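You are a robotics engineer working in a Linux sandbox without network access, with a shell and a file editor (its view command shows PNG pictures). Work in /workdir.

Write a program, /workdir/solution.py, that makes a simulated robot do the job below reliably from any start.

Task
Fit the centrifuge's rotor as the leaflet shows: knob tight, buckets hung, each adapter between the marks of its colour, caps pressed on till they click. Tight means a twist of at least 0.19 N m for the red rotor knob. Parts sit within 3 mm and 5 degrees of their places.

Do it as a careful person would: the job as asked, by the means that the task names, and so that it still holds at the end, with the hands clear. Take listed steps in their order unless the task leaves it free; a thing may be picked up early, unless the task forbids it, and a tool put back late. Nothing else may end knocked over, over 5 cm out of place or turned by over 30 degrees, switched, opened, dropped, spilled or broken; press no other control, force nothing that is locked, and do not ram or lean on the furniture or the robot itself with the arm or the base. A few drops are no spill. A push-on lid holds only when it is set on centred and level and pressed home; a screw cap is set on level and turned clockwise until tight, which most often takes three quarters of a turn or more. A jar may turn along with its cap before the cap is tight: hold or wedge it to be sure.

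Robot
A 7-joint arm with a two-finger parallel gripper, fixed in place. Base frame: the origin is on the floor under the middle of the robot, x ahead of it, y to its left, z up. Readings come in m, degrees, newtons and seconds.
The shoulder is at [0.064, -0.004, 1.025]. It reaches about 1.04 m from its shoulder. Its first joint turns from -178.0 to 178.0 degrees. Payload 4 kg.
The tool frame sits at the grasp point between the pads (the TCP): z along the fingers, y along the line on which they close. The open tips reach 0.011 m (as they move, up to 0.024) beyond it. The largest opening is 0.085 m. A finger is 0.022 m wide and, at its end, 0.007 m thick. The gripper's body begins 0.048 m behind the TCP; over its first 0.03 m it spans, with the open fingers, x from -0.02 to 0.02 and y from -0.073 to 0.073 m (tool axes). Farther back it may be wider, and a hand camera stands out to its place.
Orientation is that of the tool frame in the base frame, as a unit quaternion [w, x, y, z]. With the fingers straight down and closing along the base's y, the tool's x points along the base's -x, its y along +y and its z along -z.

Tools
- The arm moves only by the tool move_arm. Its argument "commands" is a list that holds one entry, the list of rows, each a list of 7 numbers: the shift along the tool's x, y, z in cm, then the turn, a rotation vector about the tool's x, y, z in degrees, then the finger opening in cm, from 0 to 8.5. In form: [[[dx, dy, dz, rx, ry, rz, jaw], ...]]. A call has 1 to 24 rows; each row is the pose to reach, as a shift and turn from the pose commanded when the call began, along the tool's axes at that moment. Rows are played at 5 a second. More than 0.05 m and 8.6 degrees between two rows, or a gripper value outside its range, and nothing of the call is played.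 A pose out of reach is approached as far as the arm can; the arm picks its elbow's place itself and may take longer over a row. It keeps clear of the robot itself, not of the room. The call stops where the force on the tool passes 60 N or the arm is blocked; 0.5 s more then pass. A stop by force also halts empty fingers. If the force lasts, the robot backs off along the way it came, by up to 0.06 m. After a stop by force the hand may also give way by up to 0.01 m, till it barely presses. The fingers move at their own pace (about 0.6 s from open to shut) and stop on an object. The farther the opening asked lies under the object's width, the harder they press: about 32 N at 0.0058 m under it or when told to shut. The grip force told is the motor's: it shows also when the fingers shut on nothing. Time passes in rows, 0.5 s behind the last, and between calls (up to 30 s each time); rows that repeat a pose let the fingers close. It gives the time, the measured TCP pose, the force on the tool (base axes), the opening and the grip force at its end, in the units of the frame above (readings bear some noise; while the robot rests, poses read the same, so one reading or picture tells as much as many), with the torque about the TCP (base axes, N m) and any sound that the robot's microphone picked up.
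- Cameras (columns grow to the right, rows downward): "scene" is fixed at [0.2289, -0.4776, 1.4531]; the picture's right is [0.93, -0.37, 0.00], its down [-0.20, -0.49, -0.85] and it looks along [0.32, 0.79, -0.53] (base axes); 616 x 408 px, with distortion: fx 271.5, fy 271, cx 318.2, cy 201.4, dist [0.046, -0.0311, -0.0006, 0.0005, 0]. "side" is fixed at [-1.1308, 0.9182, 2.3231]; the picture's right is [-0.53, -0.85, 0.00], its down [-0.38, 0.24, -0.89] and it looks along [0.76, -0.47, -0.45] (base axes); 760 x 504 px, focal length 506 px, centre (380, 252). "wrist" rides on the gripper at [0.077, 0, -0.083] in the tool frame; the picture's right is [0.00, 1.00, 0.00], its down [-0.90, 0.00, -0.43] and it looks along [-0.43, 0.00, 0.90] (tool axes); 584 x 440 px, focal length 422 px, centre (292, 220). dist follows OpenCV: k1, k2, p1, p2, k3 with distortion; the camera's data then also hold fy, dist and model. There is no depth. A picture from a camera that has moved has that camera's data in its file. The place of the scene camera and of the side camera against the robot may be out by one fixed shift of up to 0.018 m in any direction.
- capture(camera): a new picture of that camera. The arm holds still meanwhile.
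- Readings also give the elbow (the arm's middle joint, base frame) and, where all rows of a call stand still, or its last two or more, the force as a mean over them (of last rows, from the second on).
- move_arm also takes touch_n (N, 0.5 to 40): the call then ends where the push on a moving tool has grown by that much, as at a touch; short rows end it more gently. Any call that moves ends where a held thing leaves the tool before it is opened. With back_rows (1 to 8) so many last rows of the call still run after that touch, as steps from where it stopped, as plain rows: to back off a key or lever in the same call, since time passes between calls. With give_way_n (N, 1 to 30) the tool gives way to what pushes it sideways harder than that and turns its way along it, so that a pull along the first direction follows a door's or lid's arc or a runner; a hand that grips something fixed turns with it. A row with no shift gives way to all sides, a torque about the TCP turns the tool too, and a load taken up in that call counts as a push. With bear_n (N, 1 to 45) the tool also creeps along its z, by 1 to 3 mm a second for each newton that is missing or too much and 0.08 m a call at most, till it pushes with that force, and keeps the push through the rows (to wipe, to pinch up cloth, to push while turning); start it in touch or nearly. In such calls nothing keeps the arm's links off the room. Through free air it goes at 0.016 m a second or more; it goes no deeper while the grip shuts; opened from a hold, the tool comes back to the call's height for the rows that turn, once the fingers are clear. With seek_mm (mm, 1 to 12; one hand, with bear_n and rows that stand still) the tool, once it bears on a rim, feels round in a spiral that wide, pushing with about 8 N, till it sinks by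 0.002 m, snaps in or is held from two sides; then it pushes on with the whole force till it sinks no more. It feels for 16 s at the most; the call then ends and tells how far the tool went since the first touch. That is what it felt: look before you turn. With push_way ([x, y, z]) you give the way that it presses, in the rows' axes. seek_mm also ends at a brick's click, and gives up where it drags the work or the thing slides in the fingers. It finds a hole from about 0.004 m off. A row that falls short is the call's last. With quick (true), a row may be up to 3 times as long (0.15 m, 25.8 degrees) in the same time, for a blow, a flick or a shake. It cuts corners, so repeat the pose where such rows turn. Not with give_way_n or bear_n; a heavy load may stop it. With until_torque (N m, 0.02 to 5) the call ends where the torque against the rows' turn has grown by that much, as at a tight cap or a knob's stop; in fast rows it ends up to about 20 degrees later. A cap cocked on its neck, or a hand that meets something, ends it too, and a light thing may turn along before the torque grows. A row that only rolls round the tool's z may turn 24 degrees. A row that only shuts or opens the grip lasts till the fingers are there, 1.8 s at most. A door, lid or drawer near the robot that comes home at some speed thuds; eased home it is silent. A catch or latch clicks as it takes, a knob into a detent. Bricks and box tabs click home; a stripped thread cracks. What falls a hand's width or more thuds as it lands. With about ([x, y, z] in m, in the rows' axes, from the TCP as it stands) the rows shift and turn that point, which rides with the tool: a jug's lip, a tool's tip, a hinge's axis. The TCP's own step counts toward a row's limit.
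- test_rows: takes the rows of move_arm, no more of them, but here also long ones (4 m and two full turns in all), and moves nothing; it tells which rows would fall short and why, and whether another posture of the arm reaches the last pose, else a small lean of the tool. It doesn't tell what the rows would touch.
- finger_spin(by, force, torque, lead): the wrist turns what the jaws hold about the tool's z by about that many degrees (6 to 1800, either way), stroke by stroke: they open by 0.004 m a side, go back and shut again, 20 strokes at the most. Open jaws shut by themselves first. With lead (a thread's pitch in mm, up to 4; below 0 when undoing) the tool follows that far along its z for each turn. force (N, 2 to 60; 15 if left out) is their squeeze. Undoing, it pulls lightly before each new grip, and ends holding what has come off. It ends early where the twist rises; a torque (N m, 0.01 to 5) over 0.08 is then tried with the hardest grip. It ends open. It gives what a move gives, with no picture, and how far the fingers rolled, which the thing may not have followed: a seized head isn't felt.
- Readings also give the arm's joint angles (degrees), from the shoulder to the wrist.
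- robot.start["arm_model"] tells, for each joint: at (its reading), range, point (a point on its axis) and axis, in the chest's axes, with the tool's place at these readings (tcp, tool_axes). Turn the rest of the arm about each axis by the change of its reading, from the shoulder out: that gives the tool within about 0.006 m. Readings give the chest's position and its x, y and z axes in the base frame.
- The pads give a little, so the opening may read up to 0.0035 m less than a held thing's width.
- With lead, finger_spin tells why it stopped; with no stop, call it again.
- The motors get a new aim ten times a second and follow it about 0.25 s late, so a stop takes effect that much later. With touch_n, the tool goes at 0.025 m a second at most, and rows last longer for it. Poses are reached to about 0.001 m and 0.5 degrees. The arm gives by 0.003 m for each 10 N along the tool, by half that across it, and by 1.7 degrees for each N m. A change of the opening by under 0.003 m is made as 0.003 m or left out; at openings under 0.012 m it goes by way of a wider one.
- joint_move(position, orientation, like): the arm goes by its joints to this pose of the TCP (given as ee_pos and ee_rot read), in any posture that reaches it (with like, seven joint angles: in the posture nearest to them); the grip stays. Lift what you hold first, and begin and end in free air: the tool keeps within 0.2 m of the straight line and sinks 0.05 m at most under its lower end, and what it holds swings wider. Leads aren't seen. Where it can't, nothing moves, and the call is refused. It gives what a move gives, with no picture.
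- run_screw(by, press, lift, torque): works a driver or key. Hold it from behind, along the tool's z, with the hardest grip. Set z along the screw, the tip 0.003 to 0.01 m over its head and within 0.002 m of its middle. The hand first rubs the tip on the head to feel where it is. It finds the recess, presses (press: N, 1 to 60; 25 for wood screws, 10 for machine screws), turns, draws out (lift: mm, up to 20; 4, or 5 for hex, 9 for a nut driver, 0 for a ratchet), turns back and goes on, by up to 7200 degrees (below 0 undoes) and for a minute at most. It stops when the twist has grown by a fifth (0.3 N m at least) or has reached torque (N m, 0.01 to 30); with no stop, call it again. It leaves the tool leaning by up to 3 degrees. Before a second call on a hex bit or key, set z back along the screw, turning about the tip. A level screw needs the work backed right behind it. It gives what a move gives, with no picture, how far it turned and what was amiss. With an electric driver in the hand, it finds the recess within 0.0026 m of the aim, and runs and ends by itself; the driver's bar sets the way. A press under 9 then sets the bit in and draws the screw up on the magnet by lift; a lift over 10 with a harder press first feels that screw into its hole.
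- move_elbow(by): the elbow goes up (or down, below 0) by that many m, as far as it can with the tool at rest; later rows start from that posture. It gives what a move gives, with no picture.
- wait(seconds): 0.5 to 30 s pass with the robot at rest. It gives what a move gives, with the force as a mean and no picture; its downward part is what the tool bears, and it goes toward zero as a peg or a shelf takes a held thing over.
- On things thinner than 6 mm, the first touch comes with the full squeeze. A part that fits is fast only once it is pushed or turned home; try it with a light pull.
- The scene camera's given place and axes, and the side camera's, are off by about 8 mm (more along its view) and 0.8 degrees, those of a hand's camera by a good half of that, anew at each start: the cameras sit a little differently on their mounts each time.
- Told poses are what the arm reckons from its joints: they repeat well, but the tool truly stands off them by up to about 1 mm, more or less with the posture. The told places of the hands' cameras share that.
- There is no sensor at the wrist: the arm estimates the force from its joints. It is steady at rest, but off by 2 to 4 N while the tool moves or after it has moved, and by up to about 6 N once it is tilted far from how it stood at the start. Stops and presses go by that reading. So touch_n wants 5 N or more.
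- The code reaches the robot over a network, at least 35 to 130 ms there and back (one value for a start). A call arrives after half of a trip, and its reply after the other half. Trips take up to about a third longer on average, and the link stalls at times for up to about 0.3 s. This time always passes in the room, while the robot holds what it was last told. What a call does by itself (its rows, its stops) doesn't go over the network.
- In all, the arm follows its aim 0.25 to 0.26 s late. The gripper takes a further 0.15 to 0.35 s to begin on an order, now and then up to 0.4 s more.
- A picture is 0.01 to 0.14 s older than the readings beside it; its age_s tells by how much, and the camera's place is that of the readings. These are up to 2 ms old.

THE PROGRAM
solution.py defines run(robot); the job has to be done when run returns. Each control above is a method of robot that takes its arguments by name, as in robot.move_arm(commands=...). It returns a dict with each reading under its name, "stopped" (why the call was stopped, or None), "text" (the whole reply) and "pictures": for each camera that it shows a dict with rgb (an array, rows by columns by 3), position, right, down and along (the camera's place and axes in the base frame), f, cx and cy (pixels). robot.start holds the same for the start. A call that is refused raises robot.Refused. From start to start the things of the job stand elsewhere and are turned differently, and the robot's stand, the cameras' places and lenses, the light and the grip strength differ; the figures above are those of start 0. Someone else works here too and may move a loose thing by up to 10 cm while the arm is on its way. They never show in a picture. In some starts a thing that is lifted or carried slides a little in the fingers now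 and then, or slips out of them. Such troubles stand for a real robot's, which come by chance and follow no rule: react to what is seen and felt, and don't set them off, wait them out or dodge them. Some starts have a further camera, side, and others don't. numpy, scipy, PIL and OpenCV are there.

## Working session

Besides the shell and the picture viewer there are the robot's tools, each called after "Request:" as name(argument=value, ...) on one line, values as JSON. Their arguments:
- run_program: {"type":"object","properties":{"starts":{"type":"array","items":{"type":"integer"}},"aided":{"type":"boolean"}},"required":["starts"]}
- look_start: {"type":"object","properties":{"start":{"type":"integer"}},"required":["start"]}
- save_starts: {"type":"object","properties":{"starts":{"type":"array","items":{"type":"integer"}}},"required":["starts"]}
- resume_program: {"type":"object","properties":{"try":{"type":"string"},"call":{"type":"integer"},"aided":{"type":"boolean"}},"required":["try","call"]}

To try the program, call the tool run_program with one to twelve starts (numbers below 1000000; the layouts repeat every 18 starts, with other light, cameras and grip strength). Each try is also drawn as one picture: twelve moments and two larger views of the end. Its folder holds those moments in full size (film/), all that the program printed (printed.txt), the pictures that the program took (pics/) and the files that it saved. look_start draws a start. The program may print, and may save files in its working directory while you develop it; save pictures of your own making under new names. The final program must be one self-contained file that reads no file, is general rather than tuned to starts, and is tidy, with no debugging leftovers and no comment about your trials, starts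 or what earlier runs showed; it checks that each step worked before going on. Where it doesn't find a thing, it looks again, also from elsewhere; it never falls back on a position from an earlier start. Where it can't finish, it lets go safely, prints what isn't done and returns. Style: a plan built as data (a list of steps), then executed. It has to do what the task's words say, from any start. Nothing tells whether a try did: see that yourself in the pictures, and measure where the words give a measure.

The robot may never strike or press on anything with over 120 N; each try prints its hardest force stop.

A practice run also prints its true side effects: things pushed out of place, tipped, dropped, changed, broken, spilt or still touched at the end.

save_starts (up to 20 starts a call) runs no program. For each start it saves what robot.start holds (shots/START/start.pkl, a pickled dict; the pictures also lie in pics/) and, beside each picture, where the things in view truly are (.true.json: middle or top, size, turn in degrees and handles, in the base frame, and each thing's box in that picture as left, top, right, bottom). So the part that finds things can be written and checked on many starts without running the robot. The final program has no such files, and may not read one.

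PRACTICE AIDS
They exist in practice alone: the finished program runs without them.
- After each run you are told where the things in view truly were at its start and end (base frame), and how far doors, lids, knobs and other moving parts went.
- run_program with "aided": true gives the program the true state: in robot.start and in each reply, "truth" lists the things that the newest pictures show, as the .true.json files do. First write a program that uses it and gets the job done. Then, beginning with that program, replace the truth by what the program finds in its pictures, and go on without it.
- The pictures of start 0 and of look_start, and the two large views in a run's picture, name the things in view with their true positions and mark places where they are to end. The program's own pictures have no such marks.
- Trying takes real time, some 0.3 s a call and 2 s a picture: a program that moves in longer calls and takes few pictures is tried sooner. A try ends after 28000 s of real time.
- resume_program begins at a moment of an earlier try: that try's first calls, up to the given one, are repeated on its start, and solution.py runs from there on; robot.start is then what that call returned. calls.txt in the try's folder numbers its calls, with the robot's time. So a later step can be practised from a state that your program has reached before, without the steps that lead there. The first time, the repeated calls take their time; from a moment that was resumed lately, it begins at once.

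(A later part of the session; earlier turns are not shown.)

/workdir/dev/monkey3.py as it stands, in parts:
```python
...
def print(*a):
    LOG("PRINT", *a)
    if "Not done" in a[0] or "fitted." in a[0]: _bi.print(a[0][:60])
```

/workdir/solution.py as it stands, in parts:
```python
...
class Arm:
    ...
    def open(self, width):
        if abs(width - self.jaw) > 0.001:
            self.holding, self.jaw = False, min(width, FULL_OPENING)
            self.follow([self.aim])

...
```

View /workdir/v/a.png

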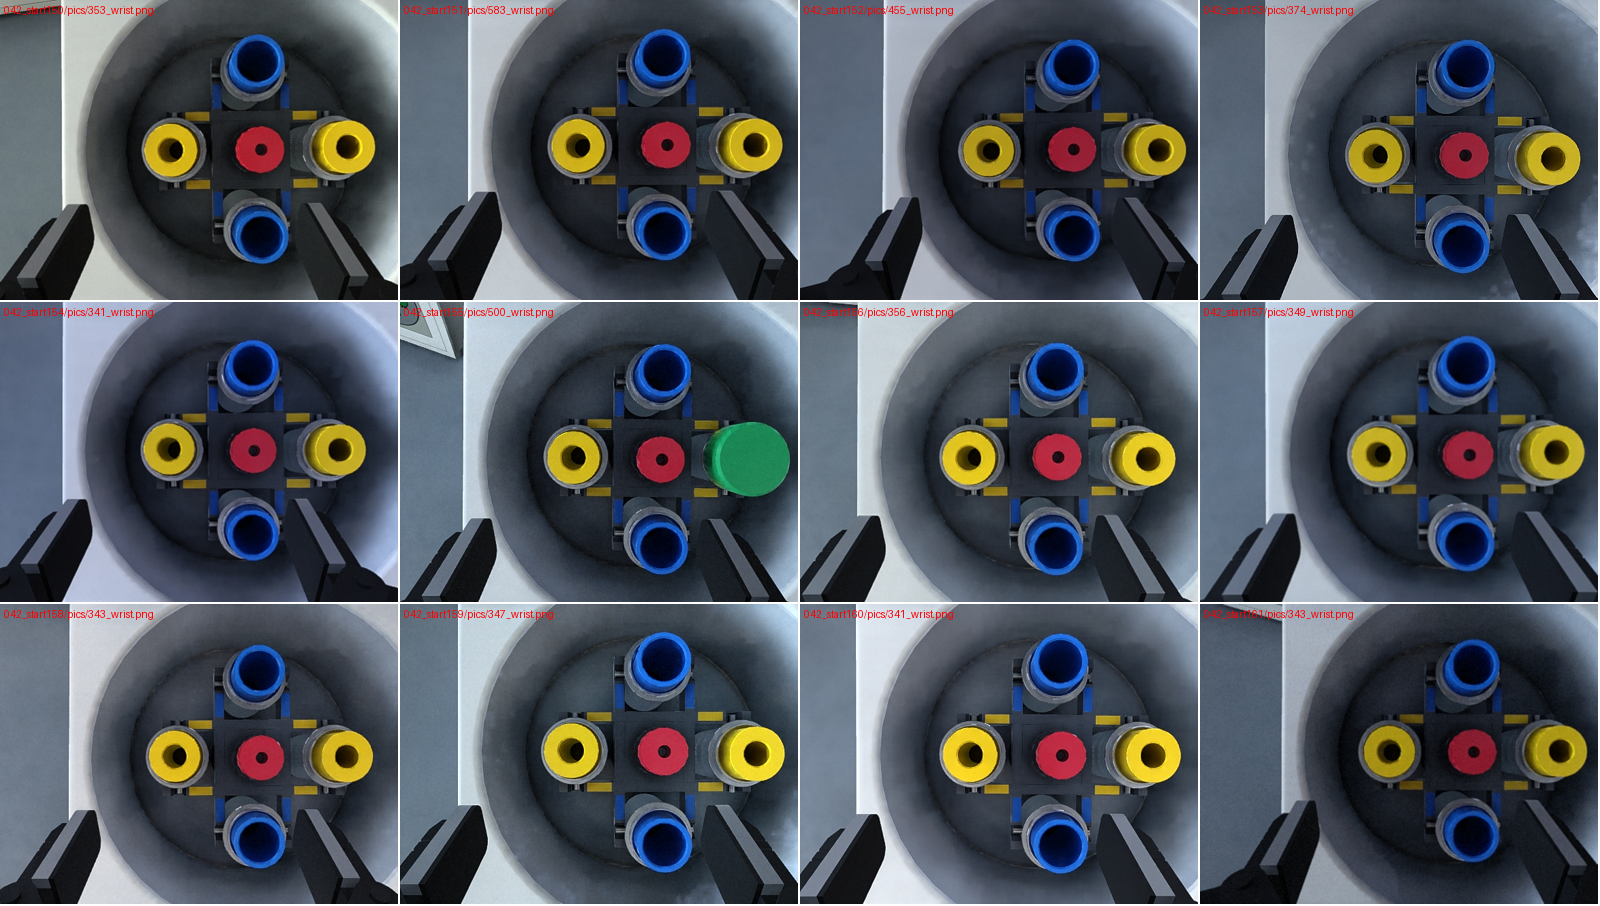

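View /workdir/v/b.png

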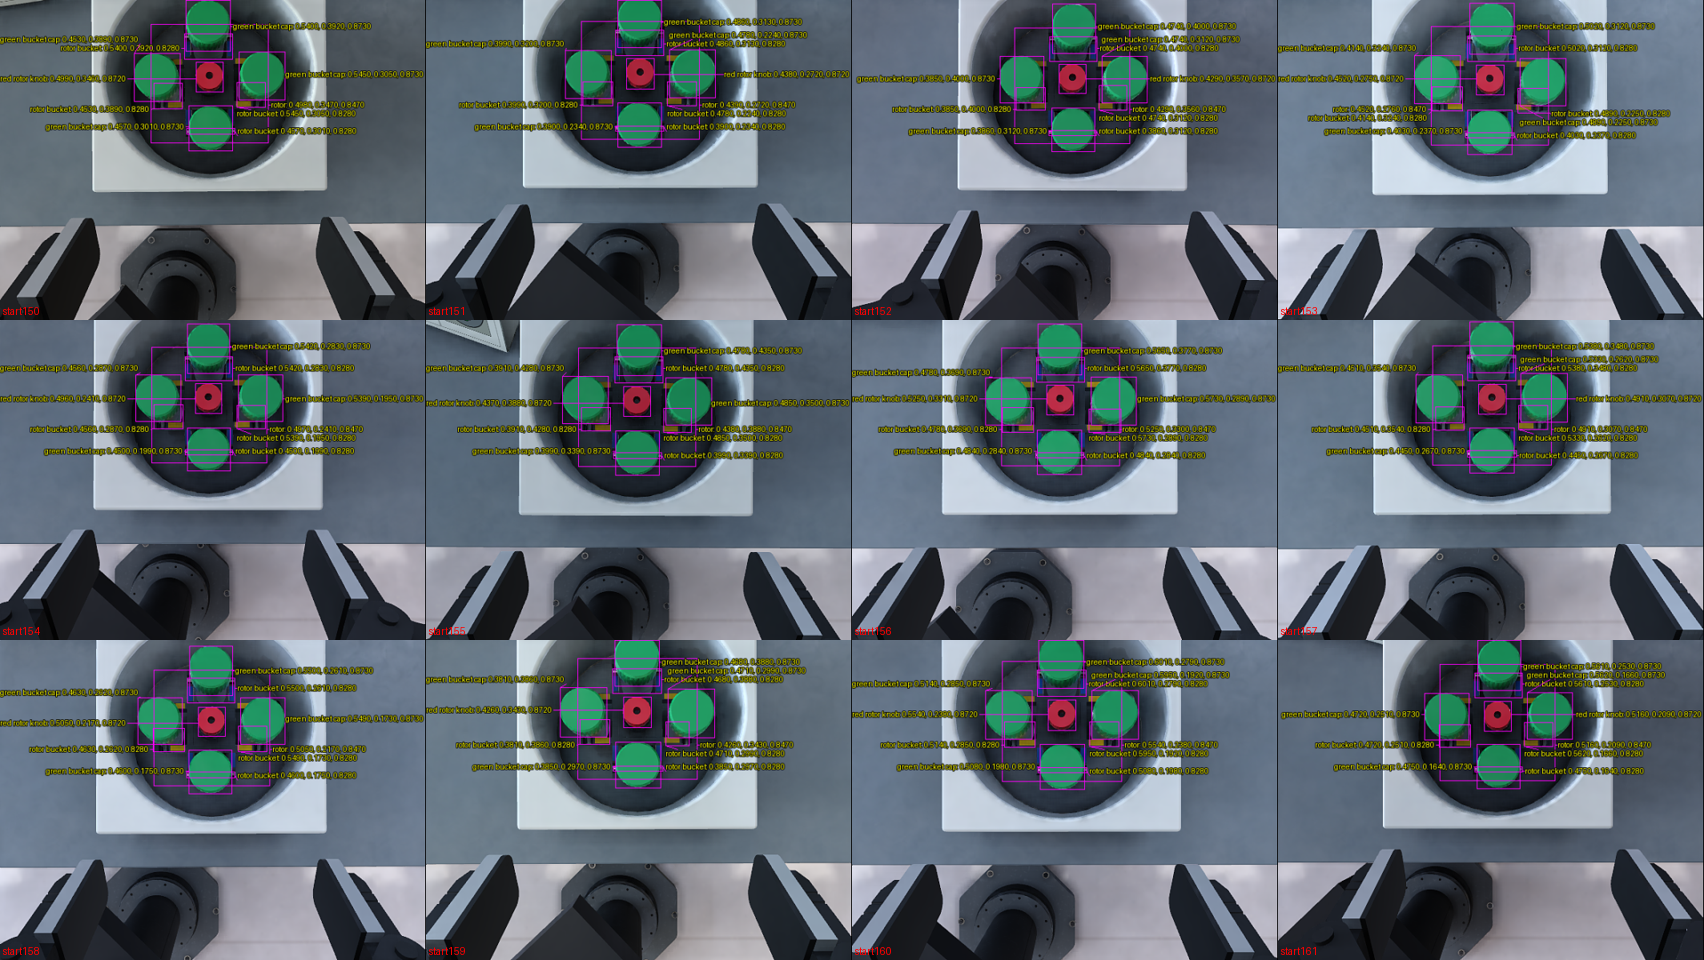

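```bash
cd /workdir && md5sum solution.py && wc -l solution.py && python3 -c "import ast;ast.parse(open('solution.py').read());print('ok')" && grep -nE "open\(|imwrite|np\.save|pickle|truth|imread|TODO|debug|DEBUG" solution.py; ls runs | tail -15; ls runs/042_start155 runs/042_start155/pics | head -150; cat runs/042_start155/printed.txt
```

```text
9fbe6ddd1754db11be441b77978d4944  solution.py
1943 solution.py
ok
318:    def open(self, width):
324:        self.open(0.0)
1406:                    self.arm.open(FULL_OPENING)
1421:        self.arm.open(FULL_OPENING)
1575:        arm.open(grasp.opening)
1591:            arm.open(grasp.opening)
1640:        self.arm.open(grip_width(self.held.kind) + RELEASE)
1687:        arm.open(0.025)
1695:        arm.open(0.025)
1810:        arm.open(grip_width("knob") + 0.016)
1822:        arm.open(grip_width("knob") + 0.016)
041_start11
041_start4
041_start7
042_start150
042_start151
042_start152
042_start153
042_start154
042_start155
042_start156
042_start157
042_start158
042_start159
042_start160
042_start161
runs/042_start155:
calls.txt
film
film.png
pics
printed.txt
solution.py

runs/042_start155/pics:
000_scene.json
000_scene.png
000_wrist.json
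000_wrist.png
003_wrist.json
003_wrist.png
005_wrist.json
005_wrist.png
009_wrist.json
009_wrist.png
012_wrist.json
012_wrist.png
015_wrist.json
015_wrist.png
018_wrist.json
018_wrist.png
020_wrist.json
020_wrist.png
024_wrist.json
024_wrist.png
027_wrist.json
027_wrist.png
029_wrist.json
029_wrist.png
032_wrist.json
032_wrist.png
035_wrist.json
035_wrist.png
039_wrist.json
039_wrist.png
041_wrist.json
041_wrist.png
044_wrist.json
044_wrist.png
050_wrist.json
050_wrist.png
052_wrist.json
052_wrist.png
054_wrist.json
054_wrist.png
057_wrist.json
057_wrist.png
063_wrist.json
063_wrist.png
065_wrist.json
065_wrist.png
069_wrist.json
069_wrist.png
071_wrist.json
071_wrist.png
074_wrist.json
074_wrist.png
080_wrist.json
080_wrist.png
082_wrist.json
082_wrist.png
084_wrist.json
084_wrist.png
086_wrist.json
086_wrist.png
092_wrist.json
092_wrist.png
095_wrist.json
095_wrist.png
123_wrist.json
123_wrist.png
125_wrist.json
125_wrist.png
128_wrist.json
128_wrist.png
130_wrist.json
130_wrist.png
132_wrist.json
132_wrist.png
138_wrist.json
138_wrist.png
140_wrist.json
140_wrist.png
142_wrist.json
142_wrist.png
144_wrist.json
144_wrist.png
145_wrist.json
145_wrist.png
151_wrist.json
151_wrist.png
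153_wrist.json
153_wrist.png
156_wrist.json
156_wrist.png
158_wrist.json
158_wrist.png
160_wrist.json
160_wrist.png
166_wrist.json
166_wrist.png
168_wrist.json
168_wrist.png
170_wrist.json
170_wrist.png
172_wrist.json
172_wrist.png
173_wrist.json
173_wrist.png
178_wrist.json
178_wrist.png
180_wrist.json
180_wrist.png
184_wrist.json
184_wrist.png
186_wrist.json
186_wrist.png
188_wrist.json
188_wrist.png
193_wrist.json
193_wrist.png
197_wrist.json
197_wrist.png
199_wrist.json
199_wrist.png
201_wrist.json
201_wrist.png
202_wrist.json
202_wrist.png
204_wrist.json
204_wrist.png
206_wrist.json
206_wrist.png
208_wrist.json
208_wrist.png
213_wrist.json
213_wrist.png
215_wrist.json
215_wrist.png
219_wrist.json
219_wrist.png
221_wrist.json
221_wrist.png
223_wrist.json
223_wrist.png
228_wrist.json
The knob resists with about 0.46 N m.
put yellow adapter 2 between the yellow marks: the part slipped out of the fingers
The rotor is fitted.
```

```bash
cd /workdir && ls runs/042_start155/pics/*.png | xargs -n1 basename | tr '\n' ' '; python3 - <<'E'
import glob,cv2,numpy as np,os
fs=sorted(glob.glob('runs/042_start155/pics/*_wrist.png'))
fs=[f for f in fs if int(os.path.basename(f)[:3])>=186][:24]
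t=[]
for f in fs:
    im=cv2.resize(cv2.imread(f),(292,220)); cv2.putText(im,os.path.basename(f)[:3],(4,18),0,0.6,(0,0,255),2); t.append(im)
while len(t)%6: t.append(np.zeros_like(t[0]))
cv2.imwrite('dev/c155.png',np.vstack([np.hstack(t[i:i+6]) for i in range(0,len(t),6)]))
E
```

```text
000_scene.png 000_wrist.png 003_wrist.png 005_wrist.png 009_wrist.png 012_wrist.png 015_wrist.png 018_wrist.png 020_wrist.png 024_wrist.png 027_wrist.png 029_wrist.png 032_wrist.png 035_wrist.png 039_wrist.png 041_wrist.png 044_wrist.png 050_wrist.png 052_wrist.png 054_wrist.png 057_wrist.png 063_wrist.png 065_wrist.png 069_wrist.png 071_wrist.png 074_wrist.png 080_wrist.png 082_wrist.png 084_wrist.png 086_wrist.png 092_wrist.png 095_wrist.png 123_wrist.png 125_wrist.png 128_wrist.png 130_wrist.png 132_wrist.png 138_wrist.png 140_wrist.png 142_wrist.png 144_wrist.png 145_wrist.png 151_wrist.png 153_wrist.png 156_wrist.png 158_wrist.png 160_wrist.png 166_wrist.png 168_wrist.png 170_wrist.png 172_wrist.png 173_wrist.png 178_wrist.png 180_wrist.png 184_wrist.png 186_wrist.png 188_wrist.png 193_wrist.png 197_wrist.png 199_wrist.png 201_wrist.png 202_wrist.png 204_wrist.png 206_wrist.png 208_wrist.png 213_wrist.png 215_wrist.png 219_wrist.png 221_wrist.png 223_wrist.png 228_wrist.png 230_wrist.png 232_wrist.png 234_wrist.png 235_wrist.png 241_wrist.png 243_wrist.png 246_wrist.png 248_wrist.png 250_wrist.png 256_wrist.png 259_wrist.png 261_wrist.png 263_wrist.png 270_wrist.png 272_wrist.png 275_wrist.png 277_wrist.png 279_wrist.png 284_wrist.png 286_wrist.png 288_wrist.png 290_wrist.png 296_wrist.png 298_wrist.png 301_wrist.png 303_wrist.png 305_wrist.png 310_wrist.png 312_wrist.png 314_wrist.png 317_wrist.png 322_wrist.png 324_wrist.png 339_wrist.png 341_wrist.png 343_wrist.png 348_wrist.png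 352_wrist.png 354_wrist.png 357_wrist.png 376_wrist.png 378_wrist.png 380_wrist.png 385_wrist.png 389_wrist.png 391_wrist.png 394_wrist.png 398_wrist.png 401_wrist.png 404_wrist.png 406_wrist.png 408_wrist.png 413_wrist.png 415_wrist.png 417_wrist.png 421_wrist.png 426_wrist.png 428_wrist.png 430_wrist.png 435_wrist.png 438_wrist.png 440_wrist.png 442_wrist.png 449_wrist.png 451_wrist.png 453_wrist.png 458_wrist.png 460_wrist.png 462_wrist.png 465_wrist.png 470_wrist.png 472_wrist.png 476_wrist.png 478_wrist.png 480_wrist.png 486_wrist.png 489_wrist.png 491_wrist.png 493_wrist.png 498_wrist.png 500_wrist.png 503_wrist.png 505_wrist.png 507_wrist.png 512_wrist.png 515_wrist.png 517_wrist.png 519_wrist.png 525_wrist.png 527_wrist.png 531_wrist.png 533_wrist.png 535_wrist.png 540_wrist.png 543_wrist.png 545_wrist.png 547_wrist.png 552_wrist.png 554_wrist.png 558_wrist.png 560_wrist.png 562_wrist.png 567_wrist.png 569_wrist.png 571_wrist.png 573_wrist.png 578_wrist.png 580_wrist.png 625_wrist.png 627_wrist.png 
```

View /workdir/dev/c155.png

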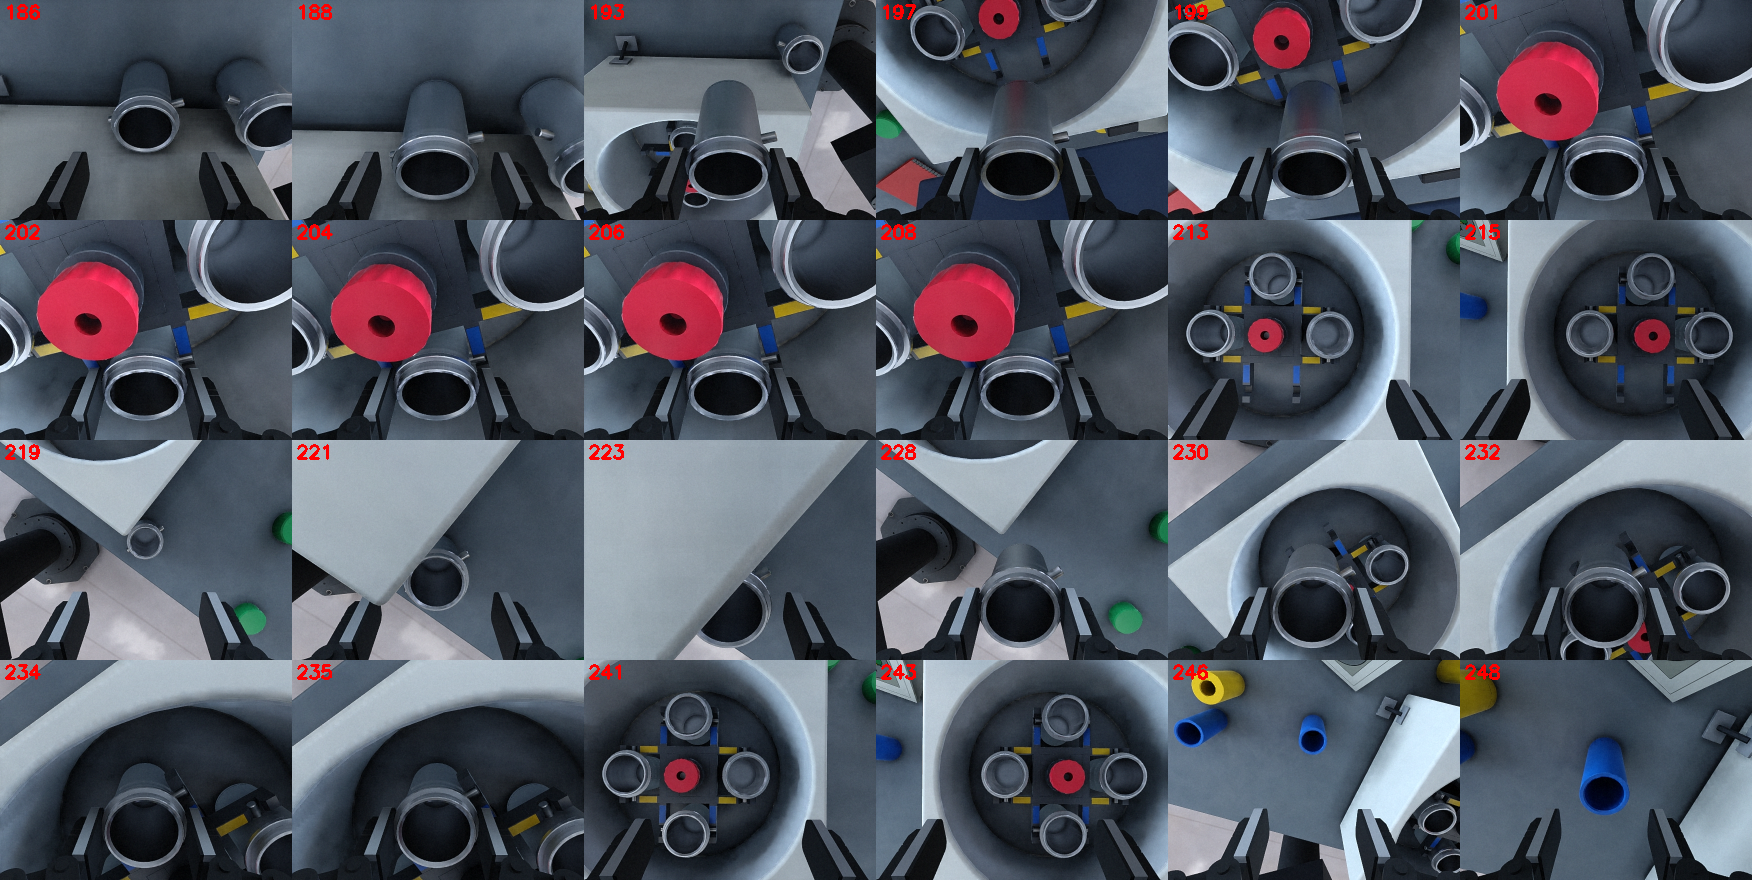

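```bash
cd /workdir && python3 - <<'E'
import glob,cv2,numpy as np,os
t=[]
for n in [470,472,498,500,525,552,578,580,627]:
    im=cv2.imread(f'runs/042_start155/pics/{n:03d}_wrist.png'); cv2.putText(im,str(n),(4,24),0,0.8,(0,0,255),2); t.append(im)
cv2.imwrite('dev/c155b.png',np.vstack([np.hstack(t[i:i+3]) for i in range(0,len(t),3)]))
E
for s in $(seq 150 161); do echo "== $s"; cat runs/042_start$s/printed.txt; cmp runs/042_start$s/solution.py solution.py; done
```

```text
== 150
set the knob on the stud: the knob is no longer seen where it was
The knob resists with about 0.58 N m.
The rotor is fitted.
== 151
The knob resists with about 0.47 N m.
hang bucket 1: the part slipped out of the fingers
hang bucket 3: the bucket has slid to the finger tips
hang bucket 4: the bucket is no longer seen where it was
hang bucket 4: the part slipped out of the fingers
hang bucket 4: the bucket has shifted in the fingers
hang bucket 4: the part slipped out of the fingers
hang bucket 4: the bucket has shifted in the fingers
set cap 4 on: the part slipped out of the fingers
The rotor is fitted.
== 152
The knob resists with about 0.54 N m.
put yellow adapter 2 between the yellow marks: the part slipped out of the fingers
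put yellow adapter 2 between the yellow marks: there is no free way to a pose
The rotor is fitted.
== 153
set the knob on the stud: the knob is no longer seen where it was
The knob resists with about 0.55 N m.
The rotor is fitted.
== 154
The knob resists with about 0.58 N m.
set cap 1 on: the part slipped out of the fingers
The rotor is fitted.
== 155
The knob resists with about 0.46 N m.
put yellow adapter 2 between the yellow marks: the part slipped out of the fingers
The rotor is fitted.
== 156
The knob resists with about 0.67 N m.
The rotor is fitted.
== 157
The knob resists with about 0.57 N m.
The rotor is fitted.
== 158
The knob resists with about 0.54 N m.
The rotor is fitted.
== 159
The knob resists with about 0.52 N m.
The rotor is fitted.
== 160
The knob resists with about 0.42 N m.
The rotor is fitted.
== 161
The knob resists with about 0.48 N m.
The rotor is fitted.
```

View /workdir/dev/c155b.png

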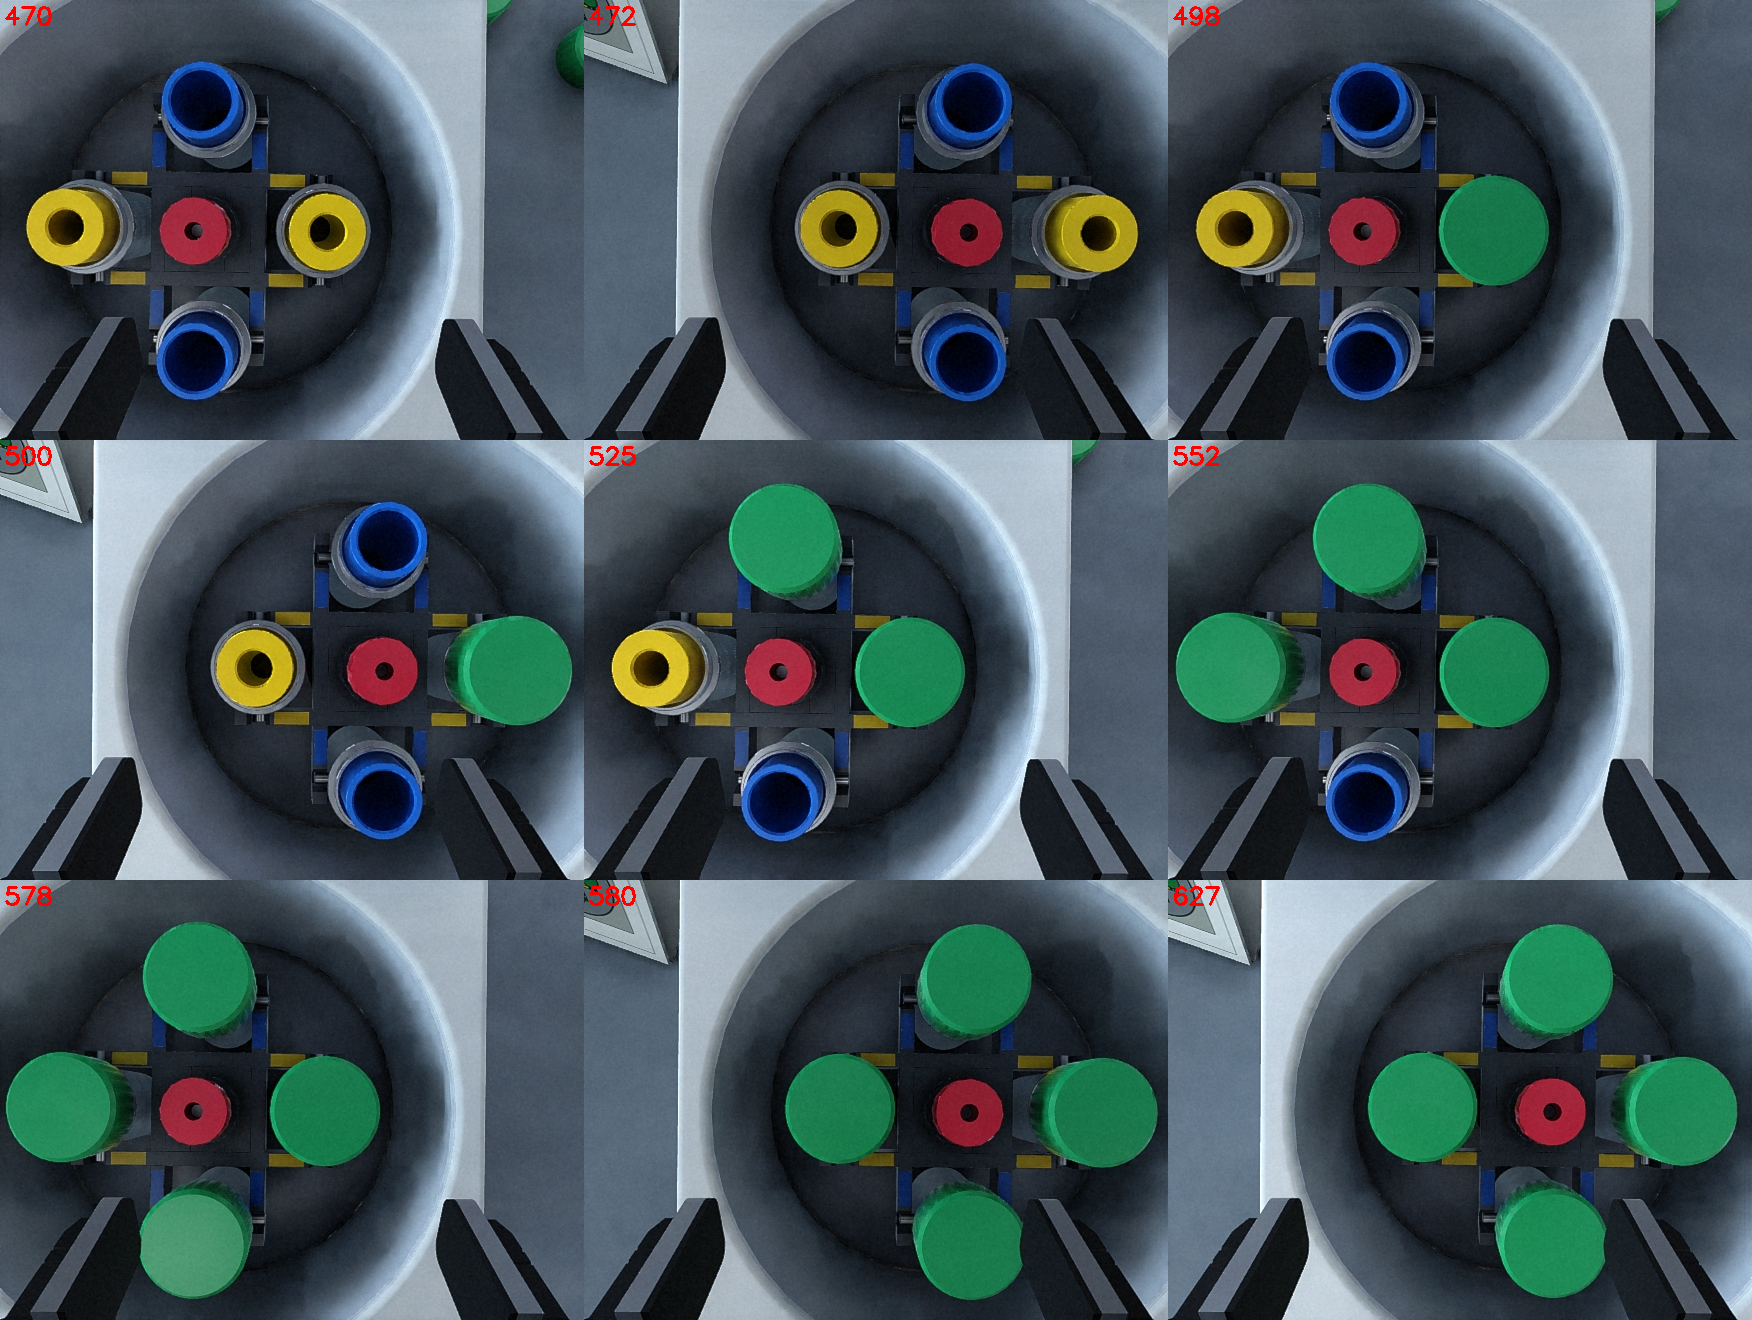

